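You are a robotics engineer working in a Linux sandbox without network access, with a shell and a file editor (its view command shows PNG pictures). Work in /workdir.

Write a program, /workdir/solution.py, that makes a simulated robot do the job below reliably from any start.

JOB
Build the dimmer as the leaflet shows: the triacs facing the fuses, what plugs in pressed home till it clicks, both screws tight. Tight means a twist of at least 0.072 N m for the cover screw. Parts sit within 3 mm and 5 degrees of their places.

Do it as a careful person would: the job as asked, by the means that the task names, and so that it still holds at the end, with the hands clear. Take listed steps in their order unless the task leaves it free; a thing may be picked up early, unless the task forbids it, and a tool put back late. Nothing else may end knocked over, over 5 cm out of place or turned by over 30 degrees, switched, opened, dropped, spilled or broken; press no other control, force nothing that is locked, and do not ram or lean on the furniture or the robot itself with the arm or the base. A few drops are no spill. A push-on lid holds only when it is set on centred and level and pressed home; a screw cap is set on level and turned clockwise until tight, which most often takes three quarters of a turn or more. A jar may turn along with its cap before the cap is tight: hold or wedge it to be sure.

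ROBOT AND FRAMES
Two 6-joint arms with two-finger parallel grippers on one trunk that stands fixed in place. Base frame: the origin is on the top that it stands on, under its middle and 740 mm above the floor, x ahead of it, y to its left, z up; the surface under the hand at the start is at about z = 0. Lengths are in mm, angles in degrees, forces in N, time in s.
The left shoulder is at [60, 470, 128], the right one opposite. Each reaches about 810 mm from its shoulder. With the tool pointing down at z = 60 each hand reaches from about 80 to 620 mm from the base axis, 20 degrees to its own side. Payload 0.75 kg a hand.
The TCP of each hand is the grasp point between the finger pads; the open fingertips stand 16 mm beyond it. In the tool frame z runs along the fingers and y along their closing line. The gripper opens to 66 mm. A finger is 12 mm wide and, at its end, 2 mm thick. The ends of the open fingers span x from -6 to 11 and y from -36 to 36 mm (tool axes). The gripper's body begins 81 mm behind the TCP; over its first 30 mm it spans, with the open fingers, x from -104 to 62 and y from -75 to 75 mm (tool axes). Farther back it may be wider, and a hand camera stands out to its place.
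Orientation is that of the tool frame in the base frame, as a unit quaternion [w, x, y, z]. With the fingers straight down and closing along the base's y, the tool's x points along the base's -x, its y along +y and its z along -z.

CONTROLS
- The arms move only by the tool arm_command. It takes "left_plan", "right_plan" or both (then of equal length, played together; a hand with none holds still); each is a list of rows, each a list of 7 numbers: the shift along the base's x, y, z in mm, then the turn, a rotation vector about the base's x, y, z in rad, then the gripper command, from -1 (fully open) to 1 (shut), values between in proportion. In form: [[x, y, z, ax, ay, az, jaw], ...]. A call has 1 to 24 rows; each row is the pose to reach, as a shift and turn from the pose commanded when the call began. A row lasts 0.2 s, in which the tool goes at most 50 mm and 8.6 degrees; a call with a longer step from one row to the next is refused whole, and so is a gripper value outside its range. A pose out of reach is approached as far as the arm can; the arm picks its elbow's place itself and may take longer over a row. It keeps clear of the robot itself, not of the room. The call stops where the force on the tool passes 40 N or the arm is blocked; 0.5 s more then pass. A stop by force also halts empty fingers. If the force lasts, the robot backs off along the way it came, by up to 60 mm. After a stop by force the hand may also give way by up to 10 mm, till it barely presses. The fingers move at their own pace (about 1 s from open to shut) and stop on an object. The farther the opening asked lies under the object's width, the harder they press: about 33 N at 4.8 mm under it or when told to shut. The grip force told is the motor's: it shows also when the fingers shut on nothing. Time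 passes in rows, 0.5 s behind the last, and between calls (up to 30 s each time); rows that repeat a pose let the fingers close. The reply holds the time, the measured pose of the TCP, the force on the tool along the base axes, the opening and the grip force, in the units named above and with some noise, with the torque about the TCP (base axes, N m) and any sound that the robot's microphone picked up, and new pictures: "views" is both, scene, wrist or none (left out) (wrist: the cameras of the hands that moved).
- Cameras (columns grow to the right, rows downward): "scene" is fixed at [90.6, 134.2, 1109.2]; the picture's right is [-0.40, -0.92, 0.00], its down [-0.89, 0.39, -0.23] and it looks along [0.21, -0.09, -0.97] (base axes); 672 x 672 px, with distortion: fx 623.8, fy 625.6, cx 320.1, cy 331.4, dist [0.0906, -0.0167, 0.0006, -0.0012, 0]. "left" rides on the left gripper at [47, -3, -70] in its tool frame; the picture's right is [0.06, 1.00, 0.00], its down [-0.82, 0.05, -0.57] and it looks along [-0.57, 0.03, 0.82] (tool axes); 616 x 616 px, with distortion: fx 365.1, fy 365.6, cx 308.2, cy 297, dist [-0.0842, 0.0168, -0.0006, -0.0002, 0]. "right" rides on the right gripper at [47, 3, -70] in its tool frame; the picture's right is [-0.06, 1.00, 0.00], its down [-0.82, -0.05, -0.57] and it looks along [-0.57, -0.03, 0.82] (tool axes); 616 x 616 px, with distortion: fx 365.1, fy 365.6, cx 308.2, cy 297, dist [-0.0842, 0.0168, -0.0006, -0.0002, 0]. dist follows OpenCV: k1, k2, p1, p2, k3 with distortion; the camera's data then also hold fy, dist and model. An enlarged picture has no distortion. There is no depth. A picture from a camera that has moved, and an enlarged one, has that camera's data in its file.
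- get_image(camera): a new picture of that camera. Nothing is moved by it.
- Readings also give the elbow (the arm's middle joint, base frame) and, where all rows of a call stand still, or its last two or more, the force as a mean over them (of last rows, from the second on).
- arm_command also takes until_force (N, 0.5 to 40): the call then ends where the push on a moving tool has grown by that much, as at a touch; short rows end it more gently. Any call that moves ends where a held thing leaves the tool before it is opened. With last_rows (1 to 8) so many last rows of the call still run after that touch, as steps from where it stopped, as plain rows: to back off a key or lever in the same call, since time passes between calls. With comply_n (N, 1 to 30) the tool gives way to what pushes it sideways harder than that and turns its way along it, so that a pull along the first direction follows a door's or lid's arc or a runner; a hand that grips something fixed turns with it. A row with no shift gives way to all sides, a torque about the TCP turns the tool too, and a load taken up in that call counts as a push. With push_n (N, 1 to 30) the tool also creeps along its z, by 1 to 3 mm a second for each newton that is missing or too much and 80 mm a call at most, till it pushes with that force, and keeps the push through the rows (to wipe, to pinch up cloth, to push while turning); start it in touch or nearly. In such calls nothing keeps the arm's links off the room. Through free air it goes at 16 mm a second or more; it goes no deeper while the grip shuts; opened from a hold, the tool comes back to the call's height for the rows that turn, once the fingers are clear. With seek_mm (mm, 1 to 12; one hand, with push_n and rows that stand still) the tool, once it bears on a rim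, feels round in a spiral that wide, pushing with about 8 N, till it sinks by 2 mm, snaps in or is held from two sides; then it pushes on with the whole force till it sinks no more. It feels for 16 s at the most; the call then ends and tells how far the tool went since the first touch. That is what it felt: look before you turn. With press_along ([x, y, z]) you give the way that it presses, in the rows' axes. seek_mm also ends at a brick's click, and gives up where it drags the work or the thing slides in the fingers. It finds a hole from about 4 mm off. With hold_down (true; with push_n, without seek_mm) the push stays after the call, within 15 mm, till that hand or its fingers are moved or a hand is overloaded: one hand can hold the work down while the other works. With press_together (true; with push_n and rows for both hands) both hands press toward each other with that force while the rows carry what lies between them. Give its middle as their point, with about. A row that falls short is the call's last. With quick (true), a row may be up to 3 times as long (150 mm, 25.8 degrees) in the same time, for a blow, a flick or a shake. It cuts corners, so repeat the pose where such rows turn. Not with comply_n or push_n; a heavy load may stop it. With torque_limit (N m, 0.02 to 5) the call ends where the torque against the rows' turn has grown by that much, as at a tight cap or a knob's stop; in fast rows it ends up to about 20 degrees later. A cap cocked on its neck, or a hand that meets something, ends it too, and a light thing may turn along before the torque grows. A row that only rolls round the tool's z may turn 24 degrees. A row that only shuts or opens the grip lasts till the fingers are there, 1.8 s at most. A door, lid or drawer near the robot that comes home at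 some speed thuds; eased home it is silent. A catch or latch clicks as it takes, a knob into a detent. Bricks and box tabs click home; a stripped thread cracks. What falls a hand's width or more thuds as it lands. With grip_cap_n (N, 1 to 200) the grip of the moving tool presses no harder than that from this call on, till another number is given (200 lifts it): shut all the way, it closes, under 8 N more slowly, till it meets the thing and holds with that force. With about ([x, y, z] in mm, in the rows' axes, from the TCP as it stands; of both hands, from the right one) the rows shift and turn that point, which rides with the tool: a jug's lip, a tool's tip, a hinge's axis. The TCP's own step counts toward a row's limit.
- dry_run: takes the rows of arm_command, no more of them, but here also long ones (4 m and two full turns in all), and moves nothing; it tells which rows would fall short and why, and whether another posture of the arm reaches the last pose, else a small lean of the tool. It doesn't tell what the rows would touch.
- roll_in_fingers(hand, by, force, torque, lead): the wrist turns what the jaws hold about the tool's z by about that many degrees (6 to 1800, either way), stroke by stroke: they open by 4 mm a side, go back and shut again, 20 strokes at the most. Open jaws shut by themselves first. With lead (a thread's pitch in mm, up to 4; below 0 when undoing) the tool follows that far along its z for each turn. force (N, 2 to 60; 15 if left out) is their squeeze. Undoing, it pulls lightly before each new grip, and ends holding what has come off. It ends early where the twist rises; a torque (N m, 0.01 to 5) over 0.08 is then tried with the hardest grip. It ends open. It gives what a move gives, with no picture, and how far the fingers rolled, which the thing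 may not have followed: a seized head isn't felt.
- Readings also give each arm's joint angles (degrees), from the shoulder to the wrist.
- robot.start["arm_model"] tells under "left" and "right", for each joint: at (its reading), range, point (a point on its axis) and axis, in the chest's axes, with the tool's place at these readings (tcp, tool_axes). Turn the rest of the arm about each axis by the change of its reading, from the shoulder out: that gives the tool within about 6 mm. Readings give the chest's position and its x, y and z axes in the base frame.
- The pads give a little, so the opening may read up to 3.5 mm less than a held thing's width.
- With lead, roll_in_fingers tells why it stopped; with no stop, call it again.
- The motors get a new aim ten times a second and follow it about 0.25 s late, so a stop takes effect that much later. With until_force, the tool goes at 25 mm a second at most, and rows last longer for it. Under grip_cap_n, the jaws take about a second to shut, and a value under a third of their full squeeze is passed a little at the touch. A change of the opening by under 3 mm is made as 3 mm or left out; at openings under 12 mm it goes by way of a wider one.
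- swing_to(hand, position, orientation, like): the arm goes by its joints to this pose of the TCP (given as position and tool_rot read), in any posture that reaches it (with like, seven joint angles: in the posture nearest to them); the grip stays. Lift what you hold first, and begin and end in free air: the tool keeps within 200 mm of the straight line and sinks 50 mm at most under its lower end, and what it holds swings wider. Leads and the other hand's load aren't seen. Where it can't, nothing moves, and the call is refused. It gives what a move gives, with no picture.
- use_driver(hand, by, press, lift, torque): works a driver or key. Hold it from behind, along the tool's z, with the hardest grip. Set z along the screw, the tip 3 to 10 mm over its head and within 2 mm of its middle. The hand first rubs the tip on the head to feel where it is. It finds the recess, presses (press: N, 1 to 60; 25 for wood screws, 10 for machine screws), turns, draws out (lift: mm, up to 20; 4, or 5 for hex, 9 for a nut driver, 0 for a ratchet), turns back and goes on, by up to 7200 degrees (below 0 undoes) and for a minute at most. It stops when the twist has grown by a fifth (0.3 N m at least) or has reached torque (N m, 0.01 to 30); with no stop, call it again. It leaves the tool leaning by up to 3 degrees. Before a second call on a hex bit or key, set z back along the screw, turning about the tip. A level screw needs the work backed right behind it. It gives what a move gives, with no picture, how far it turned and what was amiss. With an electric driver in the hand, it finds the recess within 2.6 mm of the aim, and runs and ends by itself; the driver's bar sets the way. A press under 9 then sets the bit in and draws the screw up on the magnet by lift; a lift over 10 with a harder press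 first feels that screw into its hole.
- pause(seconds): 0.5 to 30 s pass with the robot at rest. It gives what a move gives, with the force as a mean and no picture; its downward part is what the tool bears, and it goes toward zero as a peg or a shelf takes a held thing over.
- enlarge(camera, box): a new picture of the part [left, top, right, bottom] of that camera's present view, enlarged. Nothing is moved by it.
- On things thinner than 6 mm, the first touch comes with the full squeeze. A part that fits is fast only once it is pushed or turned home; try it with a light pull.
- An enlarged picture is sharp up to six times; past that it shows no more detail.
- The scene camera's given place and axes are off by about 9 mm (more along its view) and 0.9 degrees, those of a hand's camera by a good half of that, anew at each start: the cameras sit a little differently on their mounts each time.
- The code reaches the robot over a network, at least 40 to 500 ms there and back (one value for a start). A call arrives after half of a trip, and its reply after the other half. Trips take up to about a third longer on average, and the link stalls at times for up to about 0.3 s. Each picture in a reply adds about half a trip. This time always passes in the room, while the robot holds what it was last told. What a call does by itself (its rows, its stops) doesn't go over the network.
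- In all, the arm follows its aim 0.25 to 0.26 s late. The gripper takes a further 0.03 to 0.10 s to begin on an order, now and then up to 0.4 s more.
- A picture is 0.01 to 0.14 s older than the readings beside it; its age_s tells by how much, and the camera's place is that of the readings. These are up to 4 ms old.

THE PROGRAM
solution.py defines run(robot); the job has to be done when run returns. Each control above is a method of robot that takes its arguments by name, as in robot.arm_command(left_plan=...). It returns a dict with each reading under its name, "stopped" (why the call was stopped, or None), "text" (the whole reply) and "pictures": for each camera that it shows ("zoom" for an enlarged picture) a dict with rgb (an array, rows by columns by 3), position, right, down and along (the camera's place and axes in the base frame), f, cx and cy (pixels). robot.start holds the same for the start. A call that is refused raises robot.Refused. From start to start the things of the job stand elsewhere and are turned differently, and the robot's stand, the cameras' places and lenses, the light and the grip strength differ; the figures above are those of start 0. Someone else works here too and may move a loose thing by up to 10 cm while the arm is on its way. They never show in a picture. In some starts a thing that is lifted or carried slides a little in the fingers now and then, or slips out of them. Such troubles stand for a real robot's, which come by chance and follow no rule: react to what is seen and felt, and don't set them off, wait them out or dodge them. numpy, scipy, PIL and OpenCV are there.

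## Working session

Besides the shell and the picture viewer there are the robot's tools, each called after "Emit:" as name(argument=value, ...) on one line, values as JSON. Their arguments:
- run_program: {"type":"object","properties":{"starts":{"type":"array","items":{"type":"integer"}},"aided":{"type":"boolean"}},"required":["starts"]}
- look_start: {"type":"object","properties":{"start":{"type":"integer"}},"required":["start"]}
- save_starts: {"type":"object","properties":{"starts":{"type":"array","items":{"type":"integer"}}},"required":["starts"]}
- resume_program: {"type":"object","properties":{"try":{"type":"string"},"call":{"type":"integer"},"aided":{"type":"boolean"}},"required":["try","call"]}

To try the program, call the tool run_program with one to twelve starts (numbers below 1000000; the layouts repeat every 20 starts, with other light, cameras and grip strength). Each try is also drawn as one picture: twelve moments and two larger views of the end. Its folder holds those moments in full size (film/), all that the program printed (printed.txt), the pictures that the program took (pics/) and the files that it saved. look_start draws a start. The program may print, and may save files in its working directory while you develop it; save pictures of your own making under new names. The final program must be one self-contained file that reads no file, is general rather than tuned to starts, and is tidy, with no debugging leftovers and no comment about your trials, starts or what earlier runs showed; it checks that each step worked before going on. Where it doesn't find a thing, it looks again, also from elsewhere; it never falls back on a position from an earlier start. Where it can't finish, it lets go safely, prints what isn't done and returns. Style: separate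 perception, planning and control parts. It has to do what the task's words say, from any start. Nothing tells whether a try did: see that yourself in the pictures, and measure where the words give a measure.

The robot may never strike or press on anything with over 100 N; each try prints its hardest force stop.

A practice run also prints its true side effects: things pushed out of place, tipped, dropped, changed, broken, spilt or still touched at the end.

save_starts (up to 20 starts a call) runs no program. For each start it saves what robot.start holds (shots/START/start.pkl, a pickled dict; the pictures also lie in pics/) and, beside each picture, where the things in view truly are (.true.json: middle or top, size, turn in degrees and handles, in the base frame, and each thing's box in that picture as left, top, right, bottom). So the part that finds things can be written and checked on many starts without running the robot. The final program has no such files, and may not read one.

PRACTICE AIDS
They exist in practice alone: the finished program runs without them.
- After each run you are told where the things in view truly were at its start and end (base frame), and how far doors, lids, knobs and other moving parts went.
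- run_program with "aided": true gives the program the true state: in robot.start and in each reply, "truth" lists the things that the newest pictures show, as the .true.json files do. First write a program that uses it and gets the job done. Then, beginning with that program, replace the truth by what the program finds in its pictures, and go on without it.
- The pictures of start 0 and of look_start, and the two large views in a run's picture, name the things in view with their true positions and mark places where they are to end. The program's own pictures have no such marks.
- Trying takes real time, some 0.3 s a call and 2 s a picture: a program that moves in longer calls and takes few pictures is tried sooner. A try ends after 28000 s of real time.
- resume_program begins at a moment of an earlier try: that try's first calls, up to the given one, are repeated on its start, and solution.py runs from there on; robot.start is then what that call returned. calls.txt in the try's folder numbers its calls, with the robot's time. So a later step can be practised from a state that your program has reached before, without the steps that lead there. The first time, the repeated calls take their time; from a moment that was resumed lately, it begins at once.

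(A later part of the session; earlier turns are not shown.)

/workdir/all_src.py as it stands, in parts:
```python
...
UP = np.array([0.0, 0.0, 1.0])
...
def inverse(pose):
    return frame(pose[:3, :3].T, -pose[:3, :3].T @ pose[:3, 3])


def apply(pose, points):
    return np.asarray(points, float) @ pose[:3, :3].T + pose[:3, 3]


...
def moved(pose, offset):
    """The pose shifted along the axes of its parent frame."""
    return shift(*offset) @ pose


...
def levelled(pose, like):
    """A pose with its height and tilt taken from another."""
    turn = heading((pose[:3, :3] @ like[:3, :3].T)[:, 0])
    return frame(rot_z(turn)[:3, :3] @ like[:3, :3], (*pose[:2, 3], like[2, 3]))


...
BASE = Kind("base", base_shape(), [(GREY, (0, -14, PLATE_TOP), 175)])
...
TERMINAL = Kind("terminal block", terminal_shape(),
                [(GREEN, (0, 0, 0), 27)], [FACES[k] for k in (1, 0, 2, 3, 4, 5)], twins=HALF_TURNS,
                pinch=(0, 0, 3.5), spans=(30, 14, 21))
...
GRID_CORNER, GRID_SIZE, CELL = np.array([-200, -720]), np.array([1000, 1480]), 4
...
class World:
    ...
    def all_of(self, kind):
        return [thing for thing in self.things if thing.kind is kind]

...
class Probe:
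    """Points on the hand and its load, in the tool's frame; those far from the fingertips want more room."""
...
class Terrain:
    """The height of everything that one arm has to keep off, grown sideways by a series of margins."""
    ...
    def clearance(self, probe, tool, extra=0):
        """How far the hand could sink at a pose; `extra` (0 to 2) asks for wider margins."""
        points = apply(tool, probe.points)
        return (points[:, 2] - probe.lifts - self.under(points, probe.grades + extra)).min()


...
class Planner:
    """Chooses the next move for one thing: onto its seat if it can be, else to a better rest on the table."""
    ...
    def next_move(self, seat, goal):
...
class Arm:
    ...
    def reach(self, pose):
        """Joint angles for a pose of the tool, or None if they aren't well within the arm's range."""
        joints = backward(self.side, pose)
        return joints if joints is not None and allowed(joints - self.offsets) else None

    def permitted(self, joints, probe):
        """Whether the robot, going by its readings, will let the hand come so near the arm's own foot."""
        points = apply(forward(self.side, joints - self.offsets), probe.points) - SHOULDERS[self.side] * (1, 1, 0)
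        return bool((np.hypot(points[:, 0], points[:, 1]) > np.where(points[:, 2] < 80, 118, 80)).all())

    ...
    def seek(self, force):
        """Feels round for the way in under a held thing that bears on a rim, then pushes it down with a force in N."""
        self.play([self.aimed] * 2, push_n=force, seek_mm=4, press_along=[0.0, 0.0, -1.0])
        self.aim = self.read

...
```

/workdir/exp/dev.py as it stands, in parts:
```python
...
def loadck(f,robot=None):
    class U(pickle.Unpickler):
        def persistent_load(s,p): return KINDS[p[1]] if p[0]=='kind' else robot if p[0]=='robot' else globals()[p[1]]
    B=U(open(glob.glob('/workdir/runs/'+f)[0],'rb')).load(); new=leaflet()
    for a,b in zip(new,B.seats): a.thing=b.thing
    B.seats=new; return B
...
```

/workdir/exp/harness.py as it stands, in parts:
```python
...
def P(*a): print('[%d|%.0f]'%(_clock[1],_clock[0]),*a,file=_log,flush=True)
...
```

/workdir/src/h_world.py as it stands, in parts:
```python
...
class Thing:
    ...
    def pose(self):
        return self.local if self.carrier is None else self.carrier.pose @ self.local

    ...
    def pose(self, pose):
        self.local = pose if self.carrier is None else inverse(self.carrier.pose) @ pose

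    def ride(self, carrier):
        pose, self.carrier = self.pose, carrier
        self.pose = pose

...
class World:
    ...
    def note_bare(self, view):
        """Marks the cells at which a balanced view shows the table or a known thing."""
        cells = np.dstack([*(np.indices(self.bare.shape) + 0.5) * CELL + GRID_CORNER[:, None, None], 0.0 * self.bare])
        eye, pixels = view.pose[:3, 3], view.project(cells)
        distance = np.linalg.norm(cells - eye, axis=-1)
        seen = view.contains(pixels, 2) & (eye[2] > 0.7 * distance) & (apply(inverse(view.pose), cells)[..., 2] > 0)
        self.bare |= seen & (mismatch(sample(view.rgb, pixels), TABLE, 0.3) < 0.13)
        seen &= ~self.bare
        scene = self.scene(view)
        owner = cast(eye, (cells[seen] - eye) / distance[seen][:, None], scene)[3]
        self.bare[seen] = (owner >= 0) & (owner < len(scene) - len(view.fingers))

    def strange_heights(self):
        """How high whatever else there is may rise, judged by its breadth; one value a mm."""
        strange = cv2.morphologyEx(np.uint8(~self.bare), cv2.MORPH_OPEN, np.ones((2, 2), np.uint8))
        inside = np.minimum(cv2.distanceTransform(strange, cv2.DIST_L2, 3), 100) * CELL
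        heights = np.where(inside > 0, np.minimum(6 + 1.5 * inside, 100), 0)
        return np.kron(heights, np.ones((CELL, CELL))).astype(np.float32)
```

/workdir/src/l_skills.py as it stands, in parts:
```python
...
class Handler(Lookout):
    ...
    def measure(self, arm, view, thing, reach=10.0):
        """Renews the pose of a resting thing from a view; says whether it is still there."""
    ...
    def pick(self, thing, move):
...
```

```bash
cd /workdir && cat src/l_skills.py src/m_job.py exp/go.py exp/harness.py
```

```text
# ======================================================================================
# Control, part 3: picking up, setting down and fitting
# ======================================================================================

NEARBY = spread((6, 6, 0.8), (0.3, 0.3, 10))


class Handler(Lookout):
    """The single steps of the work; each checks its result and raises Trouble if it went wrong."""

    def hover(self, arm, pose):
        """Brings the tool to rest at a pose in free air, from above."""
        arm.approach(pose, via=self.way(arm, arm.solve(moved(pose, 7 * UP)))[:-1])

    def measure(self, arm, view, thing, reach=10.0):
        """Renews the pose of a resting thing from a view; says whether it is still there."""
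        others = self.world.scene(view, thing)
        fit = track(view, thing.kind, thing.pose, others, reach, sigma=NEARBY)
        P('  measure', thing.kind.name, round(fit.quality, 2), fit.count, round(coverage(balanced(view), thing.kind, fit.pose, others), 2), tw(fit.pose @ inverse(thing.pose))[3:], fit.pose[:3, 3] - thing.pose[:3, 3]) #dev
        SHOW('measure', view, thing.kind, fit.pose, others) #dev
        if fit.quality > 0.55 or fit.quality > 0.3 and coverage(balanced(view), thing.kind, fit.pose, others) > 0.45:
            thing.pose = fit.pose
            return True
        return False

    def tell_twins(self, arm, view, thing):
        """Settles by a close look which way round a thing lies; says whether that is as it was thought."""
        if thing.settled:
            return True
        close = arm.look_closely(view, thing.pose[:3, 3], thing.kind.radius + 4)
        scores, fits = rate_twins(close, thing.kind, thing.pose, self.world.scene(close, thing))
        P('  twins', scores) #dev
        SHOW('twins', close, thing.kind, fits[scores.argmax()].pose, []) #dev
        thing.settled = np.ptp(np.sort(scores)[-2:]) > 15
        thing.pose = thing.pose @ thing.kind.twins[scores.argmax()]
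        return scores.argmax() == 0

    def measure_load(self, arm, view):
        """Renews the pose of the held thing in the hand."""
        thing = arm.load
        fit = track_held(view, thing.kind, thing.pose, self.world.scene(view, thing), arm.pose @ shift(*PINCH))
        P('  held', thing.kind.name, round(fit.quality, 2), fit.count, tw(inverse(arm.pose @ shift(*PINCH)) @ fit.pose @ inverse(thing.pose) @ arm.pose @ shift(*PINCH))) #dev
        SHOW('held', view, thing.kind, fit.pose, self.world.scene(view, thing)) #dev
        if fit.quality < 0.35:
            raise Trouble(f"the {thing.kind.name} is not in the hand as it should be")
        thing.pose = fit.pose

    def measure_carrier(self, view, carrier):
        """The pose of what bears a seat, as this view has it."""
        others = self.world.scene(view, carrier)
        fit = track(view, carrier.kind, carrier.pose, others, 4, 1.5, spread((3, 3, 1), (0.4, 0.4, 2)))
        P('  carrier', carrier.kind.name, round(fit.quality, 2), fit.count, tw(inverse(carrier.pose) @ fit.pose)) #dev
        SHOW('carrier', view, carrier.kind, fit.pose, others) #dev
        if fit.quality < 0.4:
            raise Trouble(f"the {carrier.kind.name} is not where it was")
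        carrier.pose = levelled(fit.pose, carrier.pose)
        return fit.pose

    def pick(self, thing, move):
        arm = move.arm
        tool = thing.pose @ inverse(move.hold)
        depth = self.depth(arm, thing, tool)
        arm.approach(moved(tool, (depth + 3) * UP), 1.1)
        arm.glide(tool, 4.0)
        P('  at grasp', tw(inverse(tool) @ arm.pose), arm.force) #dev
        arm.grip(0.0)
        P('  gripped', arm.opening, thing.kind.span(move.hold), arm.reply[arm.side + '_grasp_force']) #dev
        if not -4.5 < arm.opening - thing.kind.span(move.hold) < 2.0:
            raise Trouble(f"the fingers missed the {thing.kind.name}")
        thing.ride(arm)
        arm.load = thing
        thing.local = moved(thing.local, (0, -apply(thing.local, thing.kind.pinch)[1], 0))
        arm.rise(20)

    def depth(self, arm, thing, tool):
        """How far the fingertips at a pose lie below the top of what they pinch."""
        return apply(thing.pose, thing.kind.pinch)[2] + thing.kind.span(inverse(tool) @ thing.pose) / 2 - apply(tool, TIP_CORNERS)[:, 2].min()

    def release(self, arm, carrier, height):
        thing = arm.load
        arm.grip(arm.opening + 11)
        arm.load = None
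        thing.ride(carrier)
        arm.rise(height)

    def set_down(self, move):
        arm, thing = move.arm, move.arm.load
        self.hover(arm, moved(move.target @ inverse(thing.local), 14 * UP))
        self.measure_load(arm, arm.look())
        tool = move.target @ inverse(thing.local)
        arm.approach(moved(tool, 4 * UP), 1.6)
        arm.glide(moved(tool, -0.7 * UP), 2.0)
        P('  down', tw(inverse(tool) @ arm.pose), arm.force) #dev
        self.release(arm, None, 26)
        thing.pose, thing.settled = move.target, len(thing.kind.twins) == 1

    def line_up(self, arm, target, seat, carrier, place):
        """Holds the load just over its guides; gives the pose of the tool at which it will be home."""
        thing = arm.load
        if thing.kind is COVER:
            self.hover(arm, moved(target @ inverse(thing.local), 76 * UP))
            arm.approach(moved(target @ inverse(thing.local), 72 * UP), 1.5)
            arm.glide(moved(target @ inverse(thing.local), (seat.entry + 6) * UP), 6.0)
        else:
            self.hover(arm, moved(target @ inverse(thing.local), (seat.entry + 8) * UP))
        view = arm.look()
        self.measure_load(arm, view)
        if thing.kind.radius < 50:
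            target = self.measure_carrier(view, carrier) @ place
        tool = target @ inverse(thing.local)
        tool = moved(tool, CFG.get('off', {}).pop(thing.kind.name, (0, 0, 0))) #dev
        arm.approach(moved(tool, (seat.entry + 2.5) * UP), 0.65)
        return tool

    def lower(self, arm, tool, entry):
        """Lowers the load into its guides in stages; says whether it got all the way."""
        for height in np.r_[np.arange(entry - 5.0, 4.0, -11.0), -0.8]:
            arm.glide(moved(tool, height * UP), 2.0)
            P('  lowered', round(height, 1), arm.pose[:3, 3] - tool[:3, 3], arm.force) #dev
            if arm.pose[2, 3] - tool[2, 3] > height + 3.3:
                return False
        return True

    def press_home(self, arm):
        """Presses harder and harder until something snaps in; says whether it did."""
        stuck = arm.pose
        for force in (12, 20, 26, 32):
            if "snap" not in arm.heard:
                arm.press(stuck, force)
                P('  pressed', force, arm.pose[:3, 3] - stuck[:3, 3], arm.force) #dev
        arm.press(arm.pose, 0)
        return "snap" in arm.heard

    def insert(self, move, seat, carrier, place):
        arm, thing = move.arm, move.arm.load
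        tool = self.line_up(arm, move.target, seat, carrier, place)
        arm.heard = ""
        home = self.lower(arm, tool, seat.entry)
        if seat.clicks:
            home = self.press_home(arm)
        if not home:
            arm.seek(24 if seat.clicks else 8)
            P('  sought', arm.pose[:3, 3] - tool[:3, 3], arm.force) #dev
        self.release(arm, carrier, 28)
        view = arm.look()
        thing.local = place
        pose = self.measure_carrier(view, carrier) if thing.kind.radius < 50 else carrier.pose
        fit = fit_edges(view, thing.kind.solids, pose @ place, spread(2, 3), self.world.scene(view, thing), 8)
        P('  seated', round(fit.quality, 2), tw(inverse(pose) @ fit.pose @ inverse(place) @ shift(*place[:3, 3])) - np.r_[place[:3, 3], 0, 0, 0]) #dev
        SHOW('seated', view, thing.kind, fit.pose, self.world.scene(view, thing)) #dev
        if thing.kind.radius > 50:
            thing.pose = levelled(fit.pose, thing.pose)


# ======================================================================================
# The job
# ======================================================================================

class Builder(Handler):
    def __init__(self, robot):
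        super().__init__(robot)
        self.seats = leaflet()

    def prepare(self):
        base = self.find_base()
        self.world.things.append(base)
        self.calibrate(self.left, base, 7)
        views = self.sweep()
        self.world.discover(views)
        for view in views:
            self.world.note_bare(view)

    def complete(self, seat):
        carrier = self.world.all_of(seat.carrier)[0]
        for _ in range(6):
            thing = self.left.load or min((thing for thing in self.world.all_of(seat.kind) if thing.carrier is None),
                                          key=lambda thing: tilt(thing.kind, thing.pose, carrier.pose @ seat.pose))
            move = Planner(self.world, (self.left,), thing).next_move(seat, carrier.pose @ seat.pose)
            P('MOVE', thing.kind.name, thing.pose[:3, 3], 'cost', round(move.cost), 'lean', round(lean_of(thing.pose @ inverse(move.hold))), round(lean_of(move.target @ inverse(move.hold))), move.final or move.target[:3, 3]) #dev
            arm, place = move.arm, inverse(carrier.pose) @ move.target
            if arm.load is None:
                tool = thing.pose @ inverse(move.hold)
                if move.final and thing.kind.radius > 50:
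                    self.hover(arm, moved(move.target @ inverse(move.hold), 50 * UP))
                    move = move._replace(target=self.measure_carrier(arm.look(), carrier) @ place)
                arm.set_opening(move.opening)
                self.hover(arm, moved(tool, (self.depth(arm, thing, tool) + 18) * UP))
                view = arm.look()
                if not self.measure(arm, view, thing):
                    raise Trouble("lost")
                if not self.tell_twins(arm, view, thing):
                    continue
                self.pick(thing, move)
            if move.final:
                self.insert(move, seat, carrier, place)
                seat.thing = thing
                return
            self.set_down(move)


def run(robot):
    try:
        B,cfg=begin(robot)
        for i,seat in enumerate(B.seats):
            if seat.thing is None and i in cfg.get('seats',range(99)):
                P('SEAT',i,seat.kind.name); B.complete(seat); save_state(B)
    except Exception: P(traceback.format_exc())
# ---- dev harness ----
import pickle,time,traceback,os,sys,io,json
np.set_printoptions(precision=2,suppress=True,linewidth=170)
_log=open('log.txt','w')
CFG=json.load(open('/workdir/cfg.json'))
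_clock=[0.0,0,0]
def P(*a): print('[%d|%.0f]'%(_clock[1],_clock[0]),*a,file=_log,flush=True)
def tw(T):
    t=to_twist(T); return np.r_[t[:3],np.degrees(t[3:])]
def pack(v):
    return dict(rgb=cv2.imencode('.png',v.rgb)[1],focal=v.focal,centre=v.centre,dist=v.dist,pose=v.pose,fingers=[(f[1],2*abs(f[0][0].points[0,1])) for f in v.fingers])
KINDS={k.name:k for k in STOCK}
_shapes={id(k.solids):k.name for k in STOCK}
def SHOW(tag,view,kind,pose,others):
    os.makedirs('show',exist_ok=True); _clock[2]+=1
    pickle.dump(dict(view=pack(view),kind=kind.name,pose=pose,others=[(_shapes[id(s)],p) for s,p in others if id(s) in _shapes]),open('show/%04d_%03d_%s.pkl'%(_clock[1],_clock[2],tag),'wb'))
class Spy:
    def __init__(s,robot): s._r=robot; s.start=robot.start; s.Refused=robot.Refused
    def __getattr__(s,name):
        def call(**kw):
            _clock[1]+=1; r=getattr(s._r,name)(**kw); _clock[0]=r.get('clock',_clock[0])
            extra=[l for l in r['text'].split('\n') if l and not l.startswith(('left_','right_','clock','chest','left joints allow','right joints allow'))]
            if extra and name not in('get_image','enlarge'): P(name,'|'.join(extra)[:400])
            return r
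        return call
class _Pk(pickle.Pickler):
    def persistent_id(s,o):
        if isinstance(o,Kind): return ('kind',o.name)
        if isinstance(o,Spy): return ('robot',)
        if isinstance(o,type) and o.__name__ in globals() and globals()[o.__name__] is o and o.__name__ not in('Rotation',): return ('class',o.__name__)
def save_state(B):
    for a in (B.left,B.right): a.reply={k:v for k,v in a.reply.items() if k!='pictures'}; a.heard=a.heard[-200:]
    _Pk(open('ck_%d.pkl'%_clock[1],'wb'),2).dump(B); P('CHECKPOINT',_clock[1])
def load_state(f,robot):
    class U(pickle.Unpickler):
        def persistent_load(s,p): return KINDS[p[1]] if p[0]=='kind' else robot if p[0]=='robot' else globals()[p[1]]
    _clock[1]=int(f.split('ck_')[1][:-4]); B=U(open(f,'rb')).load()
    new=leaflet()
    for a,b in zip(new,B.seats): a.thing=b.thing
    B.seats=new
    return B
def begin(robot):
    robot=Spy(robot); cfg=CFG
    if cfg.get('ck'): return load_state('/workdir/runs/'+cfg['ck'],robot),cfg
    B=Builder(robot); B.prepare(); save_state(B); return B,cfg
```

```bash
cd /workdir && cp -r src bak/src_2030 && cat exp/dev.py exp/show.py exp/t_plan.py; ls runs | tail -8; ls runs/024_start0; cat cfg.json
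```

```text
import sys,json,glob,pickle,os
def _load(names=None):
    src=''.join(open(f).read() for f in sorted(glob.glob('/workdir/src/[a-y]_*.py')))
    exec(compile(src,'/workdir/all_src.py','exec'),globals())
    open('/workdir/all_src.py','w').write(src)
_load()
DEBUG=False
np.set_printoptions(precision=2,suppress=True,linewidth=170)
def loadpic(f):
    d=json.load(open(f.replace('.png','.json'))); d['rgb']=cv2.imread(f)[:,:,::-1].copy(); return d
def overlay(view,items,others=(),scale=1,gain=1.3,match=True):
    im=cv2.resize(np.clip(view.rgb[:,:,::-1]*float(gain),0,255).astype(np.uint8),None,fx=scale,fy=scale,interpolation=cv2.INTER_CUBIC)
    for k,(s,p) in enumerate(items):
        o=Outline(view,s,p,list(others)+[it for j,it in enumerate(items) if j!=k],spacing=4,limit=2500)
        if not len(o.points): continue
        px,n,off,found=o.match(view,p,2.0)
        for u,f,d in zip(px,found,off):
            cv2.circle(im,(int(((u[0]+.5)*scale-.5)*16),int(((u[1]+.5)*scale-.5)*16)),14,(0,255,0) if f and abs(d)<1.2 else (255,0,255),-1,cv2.LINE_AA,4)
    return im
def tile(ims,out,cols=3,size=None):
    s=size or max(i.shape[0] for i in ims)
    ims=[cv2.resize(i,(s,s),interpolation=cv2.INTER_AREA) if i.shape[:2]!=(s,s) else i for i in ims]
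    while len(ims)%cols: ims.append(np.zeros_like(ims[0]))
    cv2.imwrite(out,np.vstack([np.hstack(ims[i:i+cols]) for i in range(0,len(ims),cols)]))
def qm(q): return Rotation.from_quat([q[1],q[2],q[3],q[0]]).as_matrix()
def tw(T):
    t=to_twist(T); return np.r_[t[:3],np.degrees(t[3:])]
def loadplan(f):
    d=pickle.load(open(f,'rb')); v=View.__new__(View); v.rgb=cv2.imdecode(d['rgb'],1); v.focal,v.centre,v.pose,v.dist,v._tones=d['focal'],d['centre'],d['pose'],np.zeros(5),{}; v.size=np.array(v.rgb.shape[1::-1]); return v
def grid(ims,out,cols,scale=1):
    ims=[cv2.resize(i,None,fx=scale,fy=scale,interpolation=cv2.INTER_AREA) for i in ims]
    while len(ims)%cols: ims.append(np.zeros_like(ims[0]))
    cv2.imwrite(out,np.vstack([np.hstack(ims[i:i+cols]) for i in range(0,len(ims),cols)]))
def truth(s): return json.load(open(f'/workdir/shots/{s%20}/pics/000_scene.true.json'))['things']
def unpack(d):
    v=View.__new__(View); v.rgb=cv2.imdecode(d['rgb'],1); v.focal,v.centre,v.pose,v.dist,v._tones=d['focal'],d['centre'],d['pose'],d['dist'],{}
    v.size=np.array(v.rgb.shape[1::-1]); v.fingers=[(finger_shape(o),p) for p,o in d['fingers']]; return v
class FakeRobot:
    def __init__(s,n): s.start=pickle.load(open(f'/workdir/shots/{n%20}/start.pkl','rb'))
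def fake(n):
    L=Lookout(FakeRobot(n))
    for a in (L.left,L.right):
        def play(rows,a=a,**k): a.aim=a.read=forward(a.side,rows[-1]-a.offsets); a.rows=getattr(a,'rows',0)+len(rows)
        a.play=play; a.look=lambda:None
    return L
KINDS={k.name:k for k in STOCK}
def loadworld(n,W=None):
    W=W or World(); th,W.bare,off=pickle.load(open(f'/tmp/world{n}.pkl','rb')); W.things=[Thing(KINDS[k],p) for k,p in th]; return W
def P(*a): 
    if DEBUG: print(*a)
def SHOW(*a): pass
def loadshow(f):
    d=pickle.load(open(f,'rb')); v=unpack(d['view']); return v,KINDS[d['kind']],d['pose'],[(KINDS[k].solids,p) for k,p in d['others']]+v.fingers
def loadck(f,robot=None):
    class U(pickle.Unpickler):
        def persistent_load(s,p): return KINDS[p[1]] if p[0]=='kind' else robot if p[0]=='robot' else globals()[p[1]]
    B=U(open(glob.glob('/workdir/runs/'+f)[0],'rb')).load(); new=leaflet()
    for a,b in zip(new,B.seats): a.thing=b.thing
    B.seats=new; return B
def wire(view,items,scale,gain=1.2):
    im=cv2.resize(np.clip(view.rgb[:,:,::-1]*float(gain),0,255).astype(np.uint8),None,fx=scale,fy=scale,interpolation=cv2.INTER_CUBIC)
    for solids,pose in items:
        for s in solids:
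            for e in s.edges:
                if e[12]:
                    a,b=((view.project(apply(pose,e[:6].reshape(2,3)))+.5)*scale-.5)*16
                    cv2.line(im,tuple(a.astype(int)),tuple(b.astype(int)),(0,0,255),1,cv2.LINE_AA,4)
    return im
def showfiles(run,pat): return sorted(glob.glob(glob.glob(f'/workdir/runs/{run}*')[0]+f'/show/*{pat}*.pkl'))
CFG={}
# ./py exp/show.py RUN size cols [c] pattern...   (c: crop round the thing)
from dev import *
run,size,cols=sys.argv[1],int(sys.argv[2]),int(sys.argv[3]); pats=sys.argv[4:]; crop='c' in pats; raw='r' in pats; ims=[]
for p in pats:
    for f in sorted(glob.glob(glob.glob(f'/workdir/runs/{run}*')[0]+f'/show/*{p}*.pkl')) if len(p)>1 else ():
        v,k,pose,oth=loadshow(f)
        if crop: v=v.around(pose[:3,3],k.radius+10,20)
        im=overlay(v,[] if raw else [(k.solids,pose)],oth,size/v.size.max()); im=cv2.copyMakeBorder(im,0,max(0,size-im.shape[0]),0,max(0,size-im.shape[1]),0)[:size,:size].copy()
        cv2.putText(im,os.path.basename(f)[:-4],(4,16),0,0.5,(0,255,255),1); ims.append(im)
tile(ims,'/tmp/a.png',cols,size); print(len(ims))
from dev import *
import time
for n in map(int,sys.argv[1:]):
    L=fake(n); W=loadworld(n,L.world); L.right.travel([PARKED]); L.left.travel([PARKED+(10,0,0,0,0,0)]); print('== layout',n)
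    for seat in leaflet():
        carrier=W.all_of(seat.carrier)[0]; goal=carrier.pose@seat.pose
        loose=[t for t in W.all_of(seat.kind) if t.carrier is None]
        if not loose: print('missing',seat.kind.name); continue
        th=loose[0]; out=[]; p0=th.pose[:2,3].round()
        for k in range(4):
            t=time.time()
            try: m=Planner(W,(L.left,L.right),th).next_move(seat,goal)
            except Trouble as e: out.append('FAIL %.0fs'%(time.time()-t)); break
            a,b=th.pose@inverse(m.hold),m.target@inverse(m.hold)
            out.append('%s c%.0f lean %.0f>%.0f %s %.1fs'%(m.arm.side[0],m.cost,lean_of(a),lean_of(b),'seat' if m.final else m.target[:2,3].round(),time.time()-t))
            th.pose=m.target
            if m.final: break
        th.pose=goal; th.ride(carrier); print('%-9s'%seat.kind.name[:9],p0,' | '.join(out))
019_start9
020_start0
021_start0
022_start0
022_start1
022_start2
023_start0
024_start0
calls.txt
ck_118.pkl
ck_136.pkl
ck_151.pkl
ck_166.pkl
film
film.png
log.txt
pics
printed.txt
show
solution.py
{"ck":"023_start0/ck_97.pkl","seats":[1,2,3,4,5,6,7,8,9,10,11,12],"off":{"fuse":[0,2.5,0]}}
```

View /workdir/start0/pics/000_scene.png

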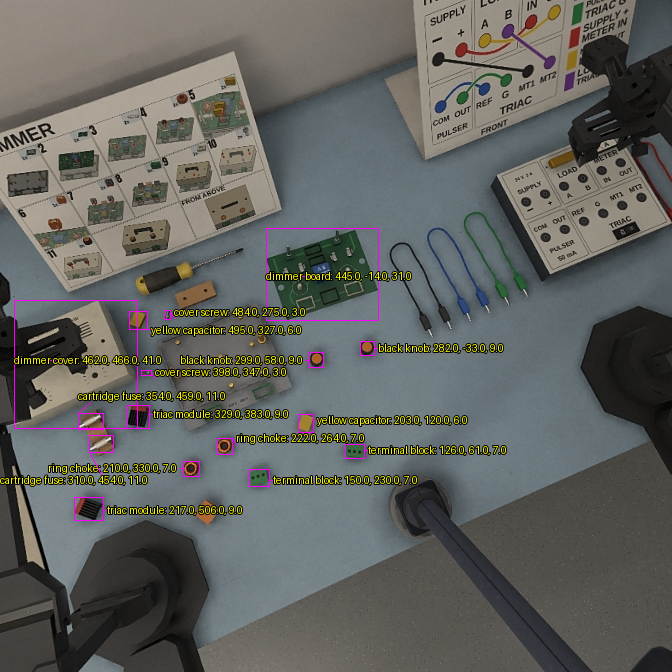

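```bash
cd /workdir && python3 - <<'E'
import re
def sub(f,a,b,n=1):
    s=open(f).read(); assert a in s,(f,a); open(f,'w').write(s.replace(a,b,n))
f='src/l_skills.py'
sub(f,'''        """Renews the pose of a resting thing from a view; says whether it is still there."""''','''        """Renews the pose of a resting thing from a view; gives it as this view has it, or None if it is gone."""''')
sub(f,'''            thing.pose = fit.pose
            return True
        return False
''','''            thing.pose = levelled(fit.pose, thing.pose)
            return fit.pose
        return None
''')
sub(f,'''    def pick(self, thing, move):
        arm = move.arm
        tool = thing.pose @ inverse(move.hold)
''','''    def pick(self, thing, move, seen):
        arm = move.arm
        tool = moved(thing.pose, 0.6 * (seen - thing.pose)[:3, 3]) @ inverse(move.hold)
''')
sub(f,'''        thing.ride(arm)
        arm.load = thing
''','''        thing.pose = tool @ move.hold
        thing.ride(arm)
        arm.load = thing
''')
sub(f,'''        if not home:
            arm.seek(24 if seat.clicks else 8)
            P('  sought', arm.pose[:3, 3] - tool[:3, 3], arm.force) #dev
''','''        P('  HOME' if home else '  NOT HOME') #dev
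''')
f='src/m_job.py'
sub(f,'''                if not self.measure(arm, view, thing):''','''                seen = self.measure(arm, view, thing)
                if seen is None:''')
sub(f,'self.pick(thing, move)','self.pick(thing, move, seen)')
f='src/h_world.py'
sub(f,"TABLE, 0.3) < 0.13)\n        seen &=","TABLE, 0.45) < 0.13)\n        seen &=")
sub(f,'''        inside = np.minimum(cv2''','''        strange = cv2.morphologyEx(strange, cv2.MORPH_CLOSE, np.ones((5, 5), np.uint8))
        inside = np.minimum(cv2''')
E
sed -n 1,200p runs/024_start0/log.txt | tail -30 | cut -c1-180
./res 024_start0 166 5,6,7,8,9,10,11,12
```

```text
[151|332] MOVE choke [213.61 260.57   6.52] cost 0 lean 0 0 True
[153|341]     app [0.53 0.08 2.38] [ 0.68 -0.2  -0.35 -0.93  0.67  1.11]
[154|341]   measure choke 0.97 62 0.63 [ 0.    0.01 -0.  ] [ 0.15 -0.28 -0.39]
[155|344]     app [0.18 0.41 0.15] [ 0.04 -0.07  0.04  0.08  0.02 -0.04]
[156|346]   at grasp [ 0.56  0.4   0.28  0.15  0.09 -0.14] [-0.1 -0.4  3.5]
[157|348]   gripped 24.9 25.4 32.9
[159|355]     app [-1.05 -0.74 -2.94] [-0.26  0.41 -0.04  0.24 -0.02 -0.5 ]
[160|355]   held choke 0.61 53 [ 0.87  0.23  0.13  0.09 -0.47  0.  ]
[160|355]   carrier board 0.72 650 [ 0.04 -0.62 -0.07 -0.08  0.11  0.01]
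[161|358]     app [-0.43  0.06 -0.72] [ 0.08 -0.11  0.34 -0.27 -0.42  0.55]
[162|360]   lowered 11.0 [ 0.6   0.6  10.97] [-0.8  0.3  2.4]
[163|362]   lowered -0.8 [0.67 0.38 0.06] [-0.1 -0.1  6.7]
[166|366]   carrier board 0.75 679 [ 0.27  0.1   0.19 -0.02  0.19 -0.03]
[166|366]   seated 0.84 [-0.63 -0.41  0.25 -1.45  1.19 -0.16]
[166|366] CHECKPOINT 166
[166|366] SEAT 5 capacitor
[166|366] MOVE capacitor [485.62 323.29   5.5 ] cost 16 lean 30 30 [ 60.  160.    5.5]
[168|378]     app [ 0.43 -0.12  0.2 ] [ 0.21  0.31 -0.79 -0.99  0.77  1.12]
[169|378]   measure capacitor 0.67 80 0.94 [-0.03  0.06  0.96] [ 0.86 -1.3  -1.76]
[170|378]   twins [25.04 65.65]
[170|378] Traceback (most recent call last):
  File "solution.py", line 1846, in run
    P('SEAT',i,seat.kind.name); B.complete(seat); save_state(B)
                                ~~~~~~~~~~^^^^^^
  File "solution.py", line 1773, in complete
    move = Planner(self.world, (self.left,), thing).next_move(seat, carrier.pose @ seat.pose)
  File "solution.py", line 1328, in next_move
    raise Trouble(f"no way to take the {self.kind.name}")
<run_path>.Trouble: no way to take the capacitor
```

Emit:
resume_program(try="024_start0", call=166)

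```text
start 0: the program ran to its end; ended at 900 s after 227 calls; force stops 0; side effects: none; picture: runs/025_start0/film.png
truly, at the start (base frame, mm): dimmer board middle [445.0, -14.0, 31.0], turned 86.0 degrees; ring choke middle [222.0, 264.0, 7.0], turned -60.0 degrees; ring choke middle [210.0, 330.0, 7.0], turned -109.0 degrees; dimmer cover middle [462.0, 466.0, 41.0], turned -88.0 degrees; cartridge fuse middle [310.0, 454.0, 11.0], turned -84.0 degrees; triac module middle [217.0, 506.0, 9.0], turned -43.0 degrees; yellow capacitor middle [203.0, 120.0, 6.0], turned 137.0 degrees; terminal block middle [150.0, 230.0, 7.0], turned 82.0 degrees; black knob middle [282.0, -33.0, 9.0], turned 52.0 degrees; cover screw middle [398.0, 347.0, 3.0], turned 127.0 degrees; cartridge fuse middle [354.0, 459.0, 11.0], turned -84.0 degrees; triac module middle [329.0, 383.0, 9.0], turned -122.0 degrees; yellow capacitor middle [495.0, 327.0, 6.0], turned -44.0 degrees; terminal block middle [126.0, 61.0, 7.0], turned -120.0 degrees; black knob middle [299.0, 58.0, 9.0], turned -83.0 degrees; cover screw middle [484.0, 275.0, 3.0], turned 21.0 degrees
truly, at the end (base frame, mm): dimmer board middle [369.0, 215.0, 47.0], turned -90.0 degrees; ring choke middle [381.0, 168.0, 24.0], turned -48.0 degrees; ring choke middle [381.0, 262.0, 24.0], turned -42.0 degrees; dimmer cover middle [462.0, 466.0, 41.0], turned -88.0 degrees; cartridge fuse middle [347.0, 168.0, 27.0], turned -90.0 degrees; triac module middle [415.0, 262.0, 35.0], turned -90.0 degrees; yellow capacitor middle [319.0, 215.0, 28.0], turned -90.0 degrees; terminal block middle [150.0, 230.0, 7.0], turned 82.0 degrees; black knob middle [282.0, -33.0, 9.0], turned 52.0 degrees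; cartridge fuse middle [347.0, 262.0, 27.0], turned 90.0 degrees; triac module middle [415.0, 168.0, 35.0], turned -90.0 degrees; yellow capacitor middle [341.0, 215.0, 28.0], turned -90.0 degrees; terminal block middle [126.0, 61.0, 7.0], turned -120.0 degrees; black knob middle [299.0, 58.0, 9.0], turned -83.0 degrees; cover screw middle [484.0, 275.0, 3.0], turned 21.0 degrees; orange relay middle [415.0, 215.0, 32.0], turned -90.0 degrees
```

```bash
cd /workdir && ./lg 025 "at grasp|gripped" | head -190
```

```text
[166|0] SEAT 5 capacitor
[166|0] MOVE capacitor [485.62 323.29 5.5] cost 16 lean 30 30 [60. 160. 5.5]
[169|378] measure capacitor 0.62 76 0.93 [0.01 0.02 1.04] [0.87 -1.72 -1.34]
[170|378] twins [20.97 66.6]
[170|378] MOVE capacitor [486.49 321.56 5.5] cost 14 lean 20 20 [60. 160. 5.5]
[173|390] measure capacitor 0.89 67 0.89 [0. 0.02 -0.53] [-0.12 -0.35 -0.03]
[180|407] held capacitor 0.7 74 [0.9 -0.04 0.56 -0.12 -0.39 0.16]
[182|412] down [0.23 0.16 -0.17 -0.02 -0.07 0.15] [0.2 -0.8 8.9]
[184|416] MOVE capacitor [60. 160. 5.5] cost 10 lean 35 55 [40. 160. 10.]
[186|420] measure capacitor 0.89 65 0.91 [0.03 0.02 0.42] [-0. -1.14 1.19]
[187|420] twins [61.85 11.48]
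[194|439] held capacitor 0.89 119 [0.98 -0.06 0.9 0.11 -0.09 -0.05]
[196|444] down [0.56 -0.86 -0.61 -0.08 -0.04 -0.31] [0.5 0. 3.2]
[198|447] MOVE capacitor [40. 160. 10.] cost 11 lean 10 10 True
[200|453] measure capacitor 0.97 95 0.56 [-0.02 -0.04 0.08] [-0.48 0.68 -0.03]
[201|453] twins [68.65 30.16]
[208|469] held capacitor 0.76 104 [1.3 -0.01 -0.42 -0.23 -0.33 -0.18]
[208|469] carrier board 0.81 316 [-0.29 -0.05 0.48 0.04 0.02 0.01]
[212|480] lowered -0.8 [0.71 0.08 1.28] [1.3 -0.5 5.9]
[213|482] pressed 12 [0.01 -0.01 -0.4] [2.86 -2.56 15.8]
[214|484] arm_command heard: snap
[214|484] pressed 20 [0.01 -0.03 -1.38] [2.95 -2.69 18.95]
[215|486] HOME
[218|490] carrier board 0.84 584 [-0.41 -0.51 0.7 0.08 0.11 -0.12]
[218|490] seated 0.94 [0.03 0.3 0.58 0.11 0.25 -0.11]
[218|490] CHECKPOINT 218
[218|490] SEAT 6 capacitor
[218|490] MOVE capacitor [192.93 117.55 5.5] cost 10 lean 45 45 [180. 140. 10.]
[221|497] measure capacitor 1.0 121 0.93 [0.05 -0.05 0.22] [-0.04 -0.92 -0.56]
[222|497] twins [69.2 0.44]
[229|516] held capacitor 0.98 117 [0.87 -0.07 -0.22 -0.04 0.2 -0.22]
[231|520] down [-0.59 -0.41 -0.29 0.08 -0.01 0.06] [0. -1.5 4.2]
[233|524] MOVE capacitor [180. 140. 10.] cost 14 lean 0 0 True
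[235|529] measure capacitor 1.0 91 0.88 [0.22 -0.02 0.15] [-0.86 -1.02 -1.18]
[236|529] twins [63.95 25.75]
[243|546] held capacitor 0.71 94 [0.37 -0.02 -0.31 -0.4 -1.2 -0.22]
[243|546] carrier board 0.74 668 [0.32 0.2 0.13 -0.21 0.18 -0.06]
[245|551] lowered -0.8 [0.07 0.52 1.51] [-0.2 -0.9 5.1]
[246|553] pressed 12 [-0.09 -0.01 -0.4] [0.37 0.11 12.69]
[247|555] arm_command heard: snap
[247|555] pressed 20 [0.31 -0.11 -1.2] [-0.04 -0.93 18.38]
[248|557] HOME
[251|561] carrier board 0.77 691 [-0.42 -0.08 0.38 -0.19 0.18 -0.15]
[251|561] seated 1.0 [0.08 0.01 0.52 0.63 0.19 0.18]
[251|561] CHECKPOINT 251
[251|561] SEAT 7 relay
[251|561] MOVE relay [124.82 325.56 10.] cost 27 lean 0 0 [60. 160. 10.]
[254|573] measure relay 0.79 101 0.8 [0.08 -0.12 0.08] [-1.04 -0.41 0.2]
[255|573] twins [81.99 34.78 31.34 32.88]
[262|589] held relay 0.89 165 [0.99 -0.02 -0.3 -0.1 0.35 0.11]
[264|594] down [-0.13 0.82 -0.1 -0.24 -0.05 -0.1] [0.7 1.1 6.4]
[266|598] MOVE relay [60. 160. 10.] cost 10 lean 35 55 [40. 160. 14.]
[268|603] measure relay 0.97 86 0.9 [-0.01 -0.01 -0.14] [0.18 -0.04 -1.03]
[269|603] twins [66.63 8.9 11.55 16.91]
[276|622] held relay 0.93 164 [0.4 -0.03 -0.48 0.06 0.6 0.01]
[278|627] down [0.53 -0.34 -0.21 -0.18 -0.1 -0.04] [0.3 -1. 4.2]
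[280|631] MOVE relay [40. 160. 14.] cost 0 lean 0 0 True
[283|641] measure relay 0.85 98 0.57 [0.13 0.18 -0.56] [-0.69 0.76 -0.17]
[284|641] twins [59.38 43.15 3.07 38.59]
[291|658] held relay 0.77 128 [-0.1 -0.06 -0.36 -0.05 -0.67 -0.23]
[291|658] carrier board 0.68 587 [-0.04 0.1 0.42 -0.14 0.22 0.09]
[295|669] lowered -0.8 [0.71 -0.21 1.32] [-1. -0.9 6.9]
[296|671] pressed 12 [-0.1 -0.17 -0.52] [-0.2 -0.17 15.65]
[297|673] arm_command heard: snap
[297|673] pressed 20 [-0.2 -0.16 -1.4] [0.39 -0.58 20.69]
[298|675] HOME
[301|679] carrier board 0.68 609 [0.12 0.29 0.67 -0.19 0.22 -0.11]
[301|679] seated 0.97 [0.11 -0.17 0.43 -0.19 0.06 -0.22]
[301|679] CHECKPOINT 301
[301|679] SEAT 8 triac
[301|679] MOVE triac [210.12 502.79 9.] cost 9 lean 10 10 [180. 140. 9.]
[304|689] measure triac 0.57 217 0.9 [0.04 -0.03 -0.03] [0.89 0.44 0.37]
[305|689] twins [524.53 314.41]
[312|706] held triac 0.47 295 [0.1 -0.03 -0.45 0.04 -0.81 -0.01]
[314|711] down [-0.93 -0.19 0. 0.08 -0.13 0.02] [0.7 -0.2 4.1]
[316|715] MOVE triac [180. 140. 9.] cost 11 lean 35 55 [160. 140. 17.]
[319|725] measure triac 0.87 287 0.93 [0.02 -0.08 -0.02] [-1.08 0.74 -0.32]
[320|725] twins [558.04 338.04]
[328|747] held triac 0.65 181 [0.4 -0.05 0.43 -0.03 -0.32 -0.02]
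[330|752] down [0.17 0.92 0.75 -0.37 0.14 0.01] [0.4 -1.5 3.2]
[332|756] MOVE triac [160. 140. 17.] cost 0 lean 0 0 True
[336|768] measure triac 0.68 237 0.74 [0. -0. -0.04] [0.38 0.59 -0.79]
[337|768] twins [278.8 202.25]
[345|790] held triac 0.47 211 [0.1 -0.09 -0.23 0.06 2.6 -0.3]
[345|790] carrier board 0.64 374 [-0.07 -0.01 0.09 0.17 0.1 -0.03]
[349|802] lowered -0.8 [0.41 -0.21 1.58] [1.8 -1.5 8.]
[350|804] pressed 12 [0.1 -0.27 -0.8] [-0.15 -0.18 13.5]
[351|806] arm_command heard: snap
[351|806] pressed 20 [-0.2 0.01 -1.39] [-0.03 -0.02 18.66]
[352|808] HOME
[355|812] carrier board 0.64 409 [-0.28 -0.3 0.55 0.2 0.08 0.04]
[355|812] seated 0.57 [0.11 0.45 -0.22 0.09 0.1 -0.1]
[355|812] CHECKPOINT 355
[355|812] SEAT 9 triac
[355|812] MOVE triac [321.5 378.91 9.] cost 26 lean 45 45 [180. 140. 17.]
[358|820] measure triac 0.47 272 0.79 [0.02 -0.05 0.15] [0.27 -0.63 -0.19]
[359|820] twins [547.44 200.75]
[369|847] held triac 0.58 267 [-0.52 -0.12 0.23 -0.39 -0.09 -0.08]
[371|853] down [-0.5 -0.87 -0.42 0.07 -0.12 0.11] [-0.1 3.9 4.7]
[373|857] MOVE triac [180. 140. 17.] cost 0 lean 0 0 True
[376|863] measure triac 0.69 237 0.74 [-0.02 0. 0.26] [-0.92 1.42 -0.42]
[377|863] twins [216.34 183.4]
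[385|884] held triac 0.52 232 [0.57 -0.06 -0.01 0. 3.97 0.14]
[385|884] carrier board 0.67 324 [0.38 -0.18 0.81 0.11 -0.26 -0.14]
[387|890] lowered -0.8 [0.13 0.24 1.04] [0.8 -0.8 5.5]
[388|892] pressed 12 [-0.1 0.09 -1.18] [-0.51 0.46 12.97]
[389|894] arm_command heard: snap
[389|894] pressed 20 [-0.3 -0.08 -2.08] [1.39 -1.92 18.55]
[390|896] HOME
[393|900] carrier board 0.63 357 [0.11 -0.04 1.3 0.07 -0.3 0.15]
[393|900] seated 0.6 [-0.18 0.84 -1.67 -0.05 0.62 -0.3]
[393|900] CHECKPOINT 393
[393|900] SEAT 10 terminal block
[393|900] MOVE terminal block [115.59 58.48 7.] cost 24 lean 35 55 [120. 80. 10.5]
[393|900] Traceback (most recent call last):
 File "solution.py", line 1852, in run
 P('SEAT',i,seat.kind.name); B.complete(seat); save_state(B)
 ~~~~~~~~~~^^^^^^
 File "solution.py", line 1787, in complete
 self.hover(arm, moved(tool, (self.depth(arm, thing, tool) + 18) * UP))
 ~~~~~~~~~~^^^^^^^^^^^^^^^^^^^^^^^^^^^^^^^^^^^^^^^^^^^^^^^^^^^^^^^^^^^^
 File "solution.py", line 1614, in hover
 arm.approach(pose, via=self.way(arm, arm.solve(moved(pose, 7 * UP)))[:-1])
 ~~~~~~~~^^^^^^^^^^^^^^^^^^^^^^^^^^^^^^^^^^^^^
 File "solution.py", line 1542, in way
 return route(arm, Terrain(self.world, arm, arm.load), probe, arm.aimed, joints)
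 File "solution.py", line 1186, in route
 raise Trouble("no free way")
<run_path>.Trouble: no free way
```

```bash
cd /workdir && cat > /tmp/t.py <<'E'
from dev import *
B=loadck('025_start0/ck_393.pkl'); arm=B.left; seat=B.seats[10]; car=B.world.all_of(BASE)[0]
th=min((t for t in B.world.all_of(TERMINAL)),key=lambda t:t.pose[1,3])
m=Planner(B.world,(arm,),th).next_move(seat,car.pose@seat.pose)
tool=th.pose@inverse(m.hold); print(tool, arm.reach(tool))
T=Terrain(B.world,arm); pr=Probe(m.opening)
for h in (0,20,35,60,90,120,160):
    t=moved(tool,h*UP); print(h,[round(T.clearance(pr,t,e),1) for e in (0,1,2)],arm.reach(t))
im=np.uint8(np.clip(T.layers[0]*2.5,0,255)); im=cv2.cvtColor(im,8)
for x,y,z in apply(tool,pr.points): im[int(x-GRID_CORNER[0]),int(y-GRID_CORNER[1])]=(0,0,255)
cv2.imwrite('/tmp/a.png',im[::-1,::-1][100:900,:1000])
E
./py /tmp/t.py
```

```text
[[  0.71  -0.5    0.5  104.55]
 [ -0.41  -0.87  -0.29  64.88]
 [  0.57  -0.    -0.82  15.11]
 [  0.     0.     0.     1.  ]] [-98.92  17.27 119.36  52.4   42.46  71.53]
0 [np.float64(0.7), np.float64(-950.0), np.float64(-950.0)] [-98.92  17.27 119.36  52.4   42.46  71.53]
20 [np.float64(20.7), np.float64(-930.0), np.float64(-930.0)] [-98.92  14.5  118.56  49.49  44.71  75.56]
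35 [np.float64(35.7), np.float64(-915.0), np.float64(-915.0)] [-98.92  12.55 117.8   47.49  46.51  78.41]
60 [np.float64(60.7), np.float64(-890.0), np.float64(-890.0)] [-98.92   9.55 116.2   44.53  49.71  82.84]
90 [np.float64(90.7), np.float64(-860.0), np.float64(-860.0)] [-98.92   6.4  113.78  41.53  53.78  87.69]
120 [np.float64(120.7), np.float64(-830.0), np.float64(-830.0)] [-98.92   3.76 110.81  39.07  58.06  92.06]
160 [np.float64(160.7), np.float64(-790.0), np.float64(-790.0)] [-98.92   1.08 106.    36.53  63.98  97.31]
```

View /tmp/a.png

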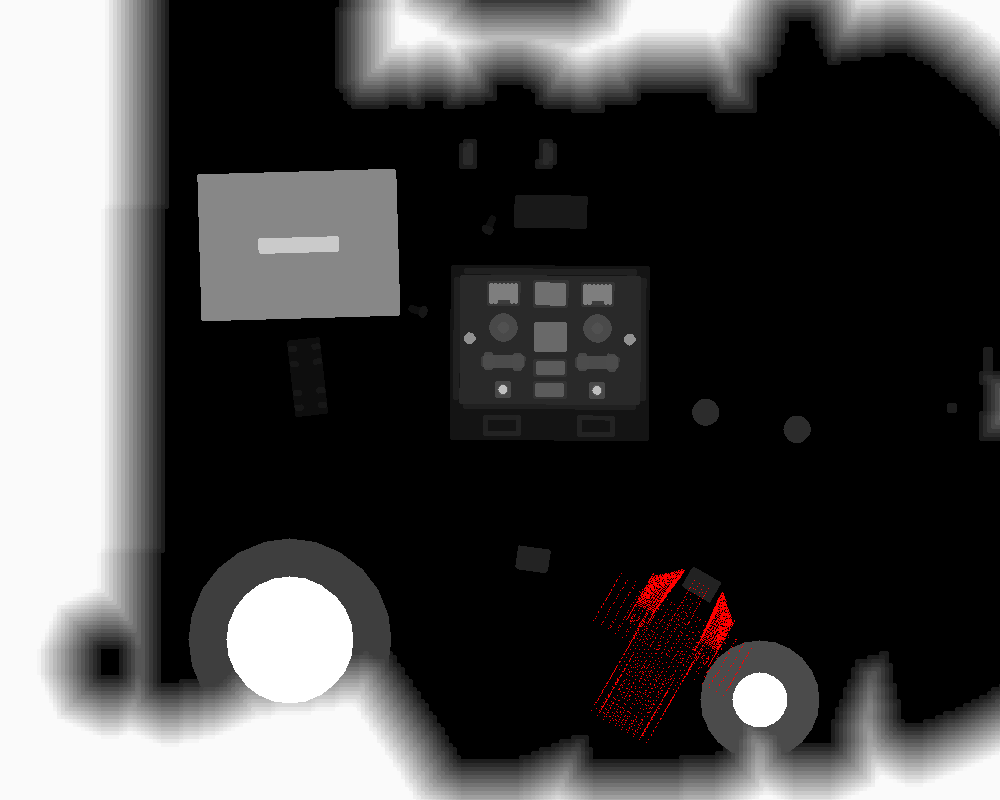

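```bash
cd /workdir && cat > sub.py <<'E'
def sub(f,a,b,n=1):
    f='/workdir/src/'+f if '/' not in f else f
    import glob
    f=glob.glob(f+'*')[0] if not f.endswith('.py') else f
    s=open(f).read(); assert a in s,(f,a); open(f,'w').write(s.replace(a,b,n))
E
cp sub.py exp/sub.py; rm sub.py; ./py - <<'E'
from sub import sub
sub('i_',"""                    and arm.permitted(joints, probe)):
                cramped""","""                    and terrain.clearance(probe, tool, 2) > -100 and arm.permitted(joints, probe)):
                cramped""")
E
./res 025_start0 393 10,11,12
```

```text
(no output)
```

Emit:
resume_program(try="025_start0", call=393)

```text
start 0: the program ran to its end; ended at 1166 s after 113 calls; force stops 0; side effects: none; picture: runs/026_start0/film.png
truly, at the start (base frame, mm): dimmer board middle [445.0, -14.0, 31.0], turned 86.0 degrees; ring choke middle [222.0, 264.0, 7.0], turned -60.0 degrees; ring choke middle [210.0, 330.0, 7.0], turned -109.0 degrees; dimmer cover middle [462.0, 466.0, 41.0], turned -88.0 degrees; cartridge fuse middle [310.0, 454.0, 11.0], turned -84.0 degrees; triac module middle [217.0, 506.0, 9.0], turned -43.0 degrees; yellow capacitor middle [203.0, 120.0, 6.0], turned 137.0 degrees; terminal block middle [150.0, 230.0, 7.0], turned 82.0 degrees; black knob middle [282.0, -33.0, 9.0], turned 52.0 degrees; cover screw middle [398.0, 347.0, 3.0], turned 127.0 degrees; cartridge fuse middle [354.0, 459.0, 11.0], turned -84.0 degrees; triac module middle [329.0, 383.0, 9.0], turned -122.0 degrees; yellow capacitor middle [495.0, 327.0, 6.0], turned -44.0 degrees; terminal block middle [126.0, 61.0, 7.0], turned -120.0 degrees; black knob middle [299.0, 58.0, 9.0], turned -83.0 degrees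; cover screw middle [484.0, 275.0, 3.0], turned 21.0 degrees
truly, at the end (base frame, mm): dimmer board middle [369.0, 215.0, 47.0], turned -90.0 degrees; dimmer cover middle [370.0, 215.0, 49.0], turned -90.0 degrees; terminal block middle [283.0, 262.0, 19.0], turned -90.0 degrees; black knob middle [282.0, -33.0, 9.0], turned 52.0 degrees; terminal block middle [283.0, 168.0, 19.0], turned 90.0 degrees; black knob middle [299.0, 58.0, 9.0], turned -83.0 degrees; cover screw middle [484.0, 275.0, 3.0], turned 21.0 degrees; dimmer chassis middle [356.0, 215.0, 29.0], turned -90.0 degrees; screw rack middle [497.0, 215.0, 6.0], turned -90.0 degrees; cross screwdriver middle [547.0, 203.0, 15.0], turned -90.0 degrees; fuse rest middle [331.0, 458.0, 5.0], turned -83.0 degrees; triac test rig middle [375.0, -500.0, 30.0], turned -90.0 degrees; leaflet middle [689.0, 215.0, 133.0], turned -90.0 degrees; green plug middle [280.0, -343.0, 6.0], turned -90.0 degrees; green lead middle [378.0, -324.0, 3.0]; green plug middle [280.0, -305.0, 6.0], turned -90.0 degrees
```

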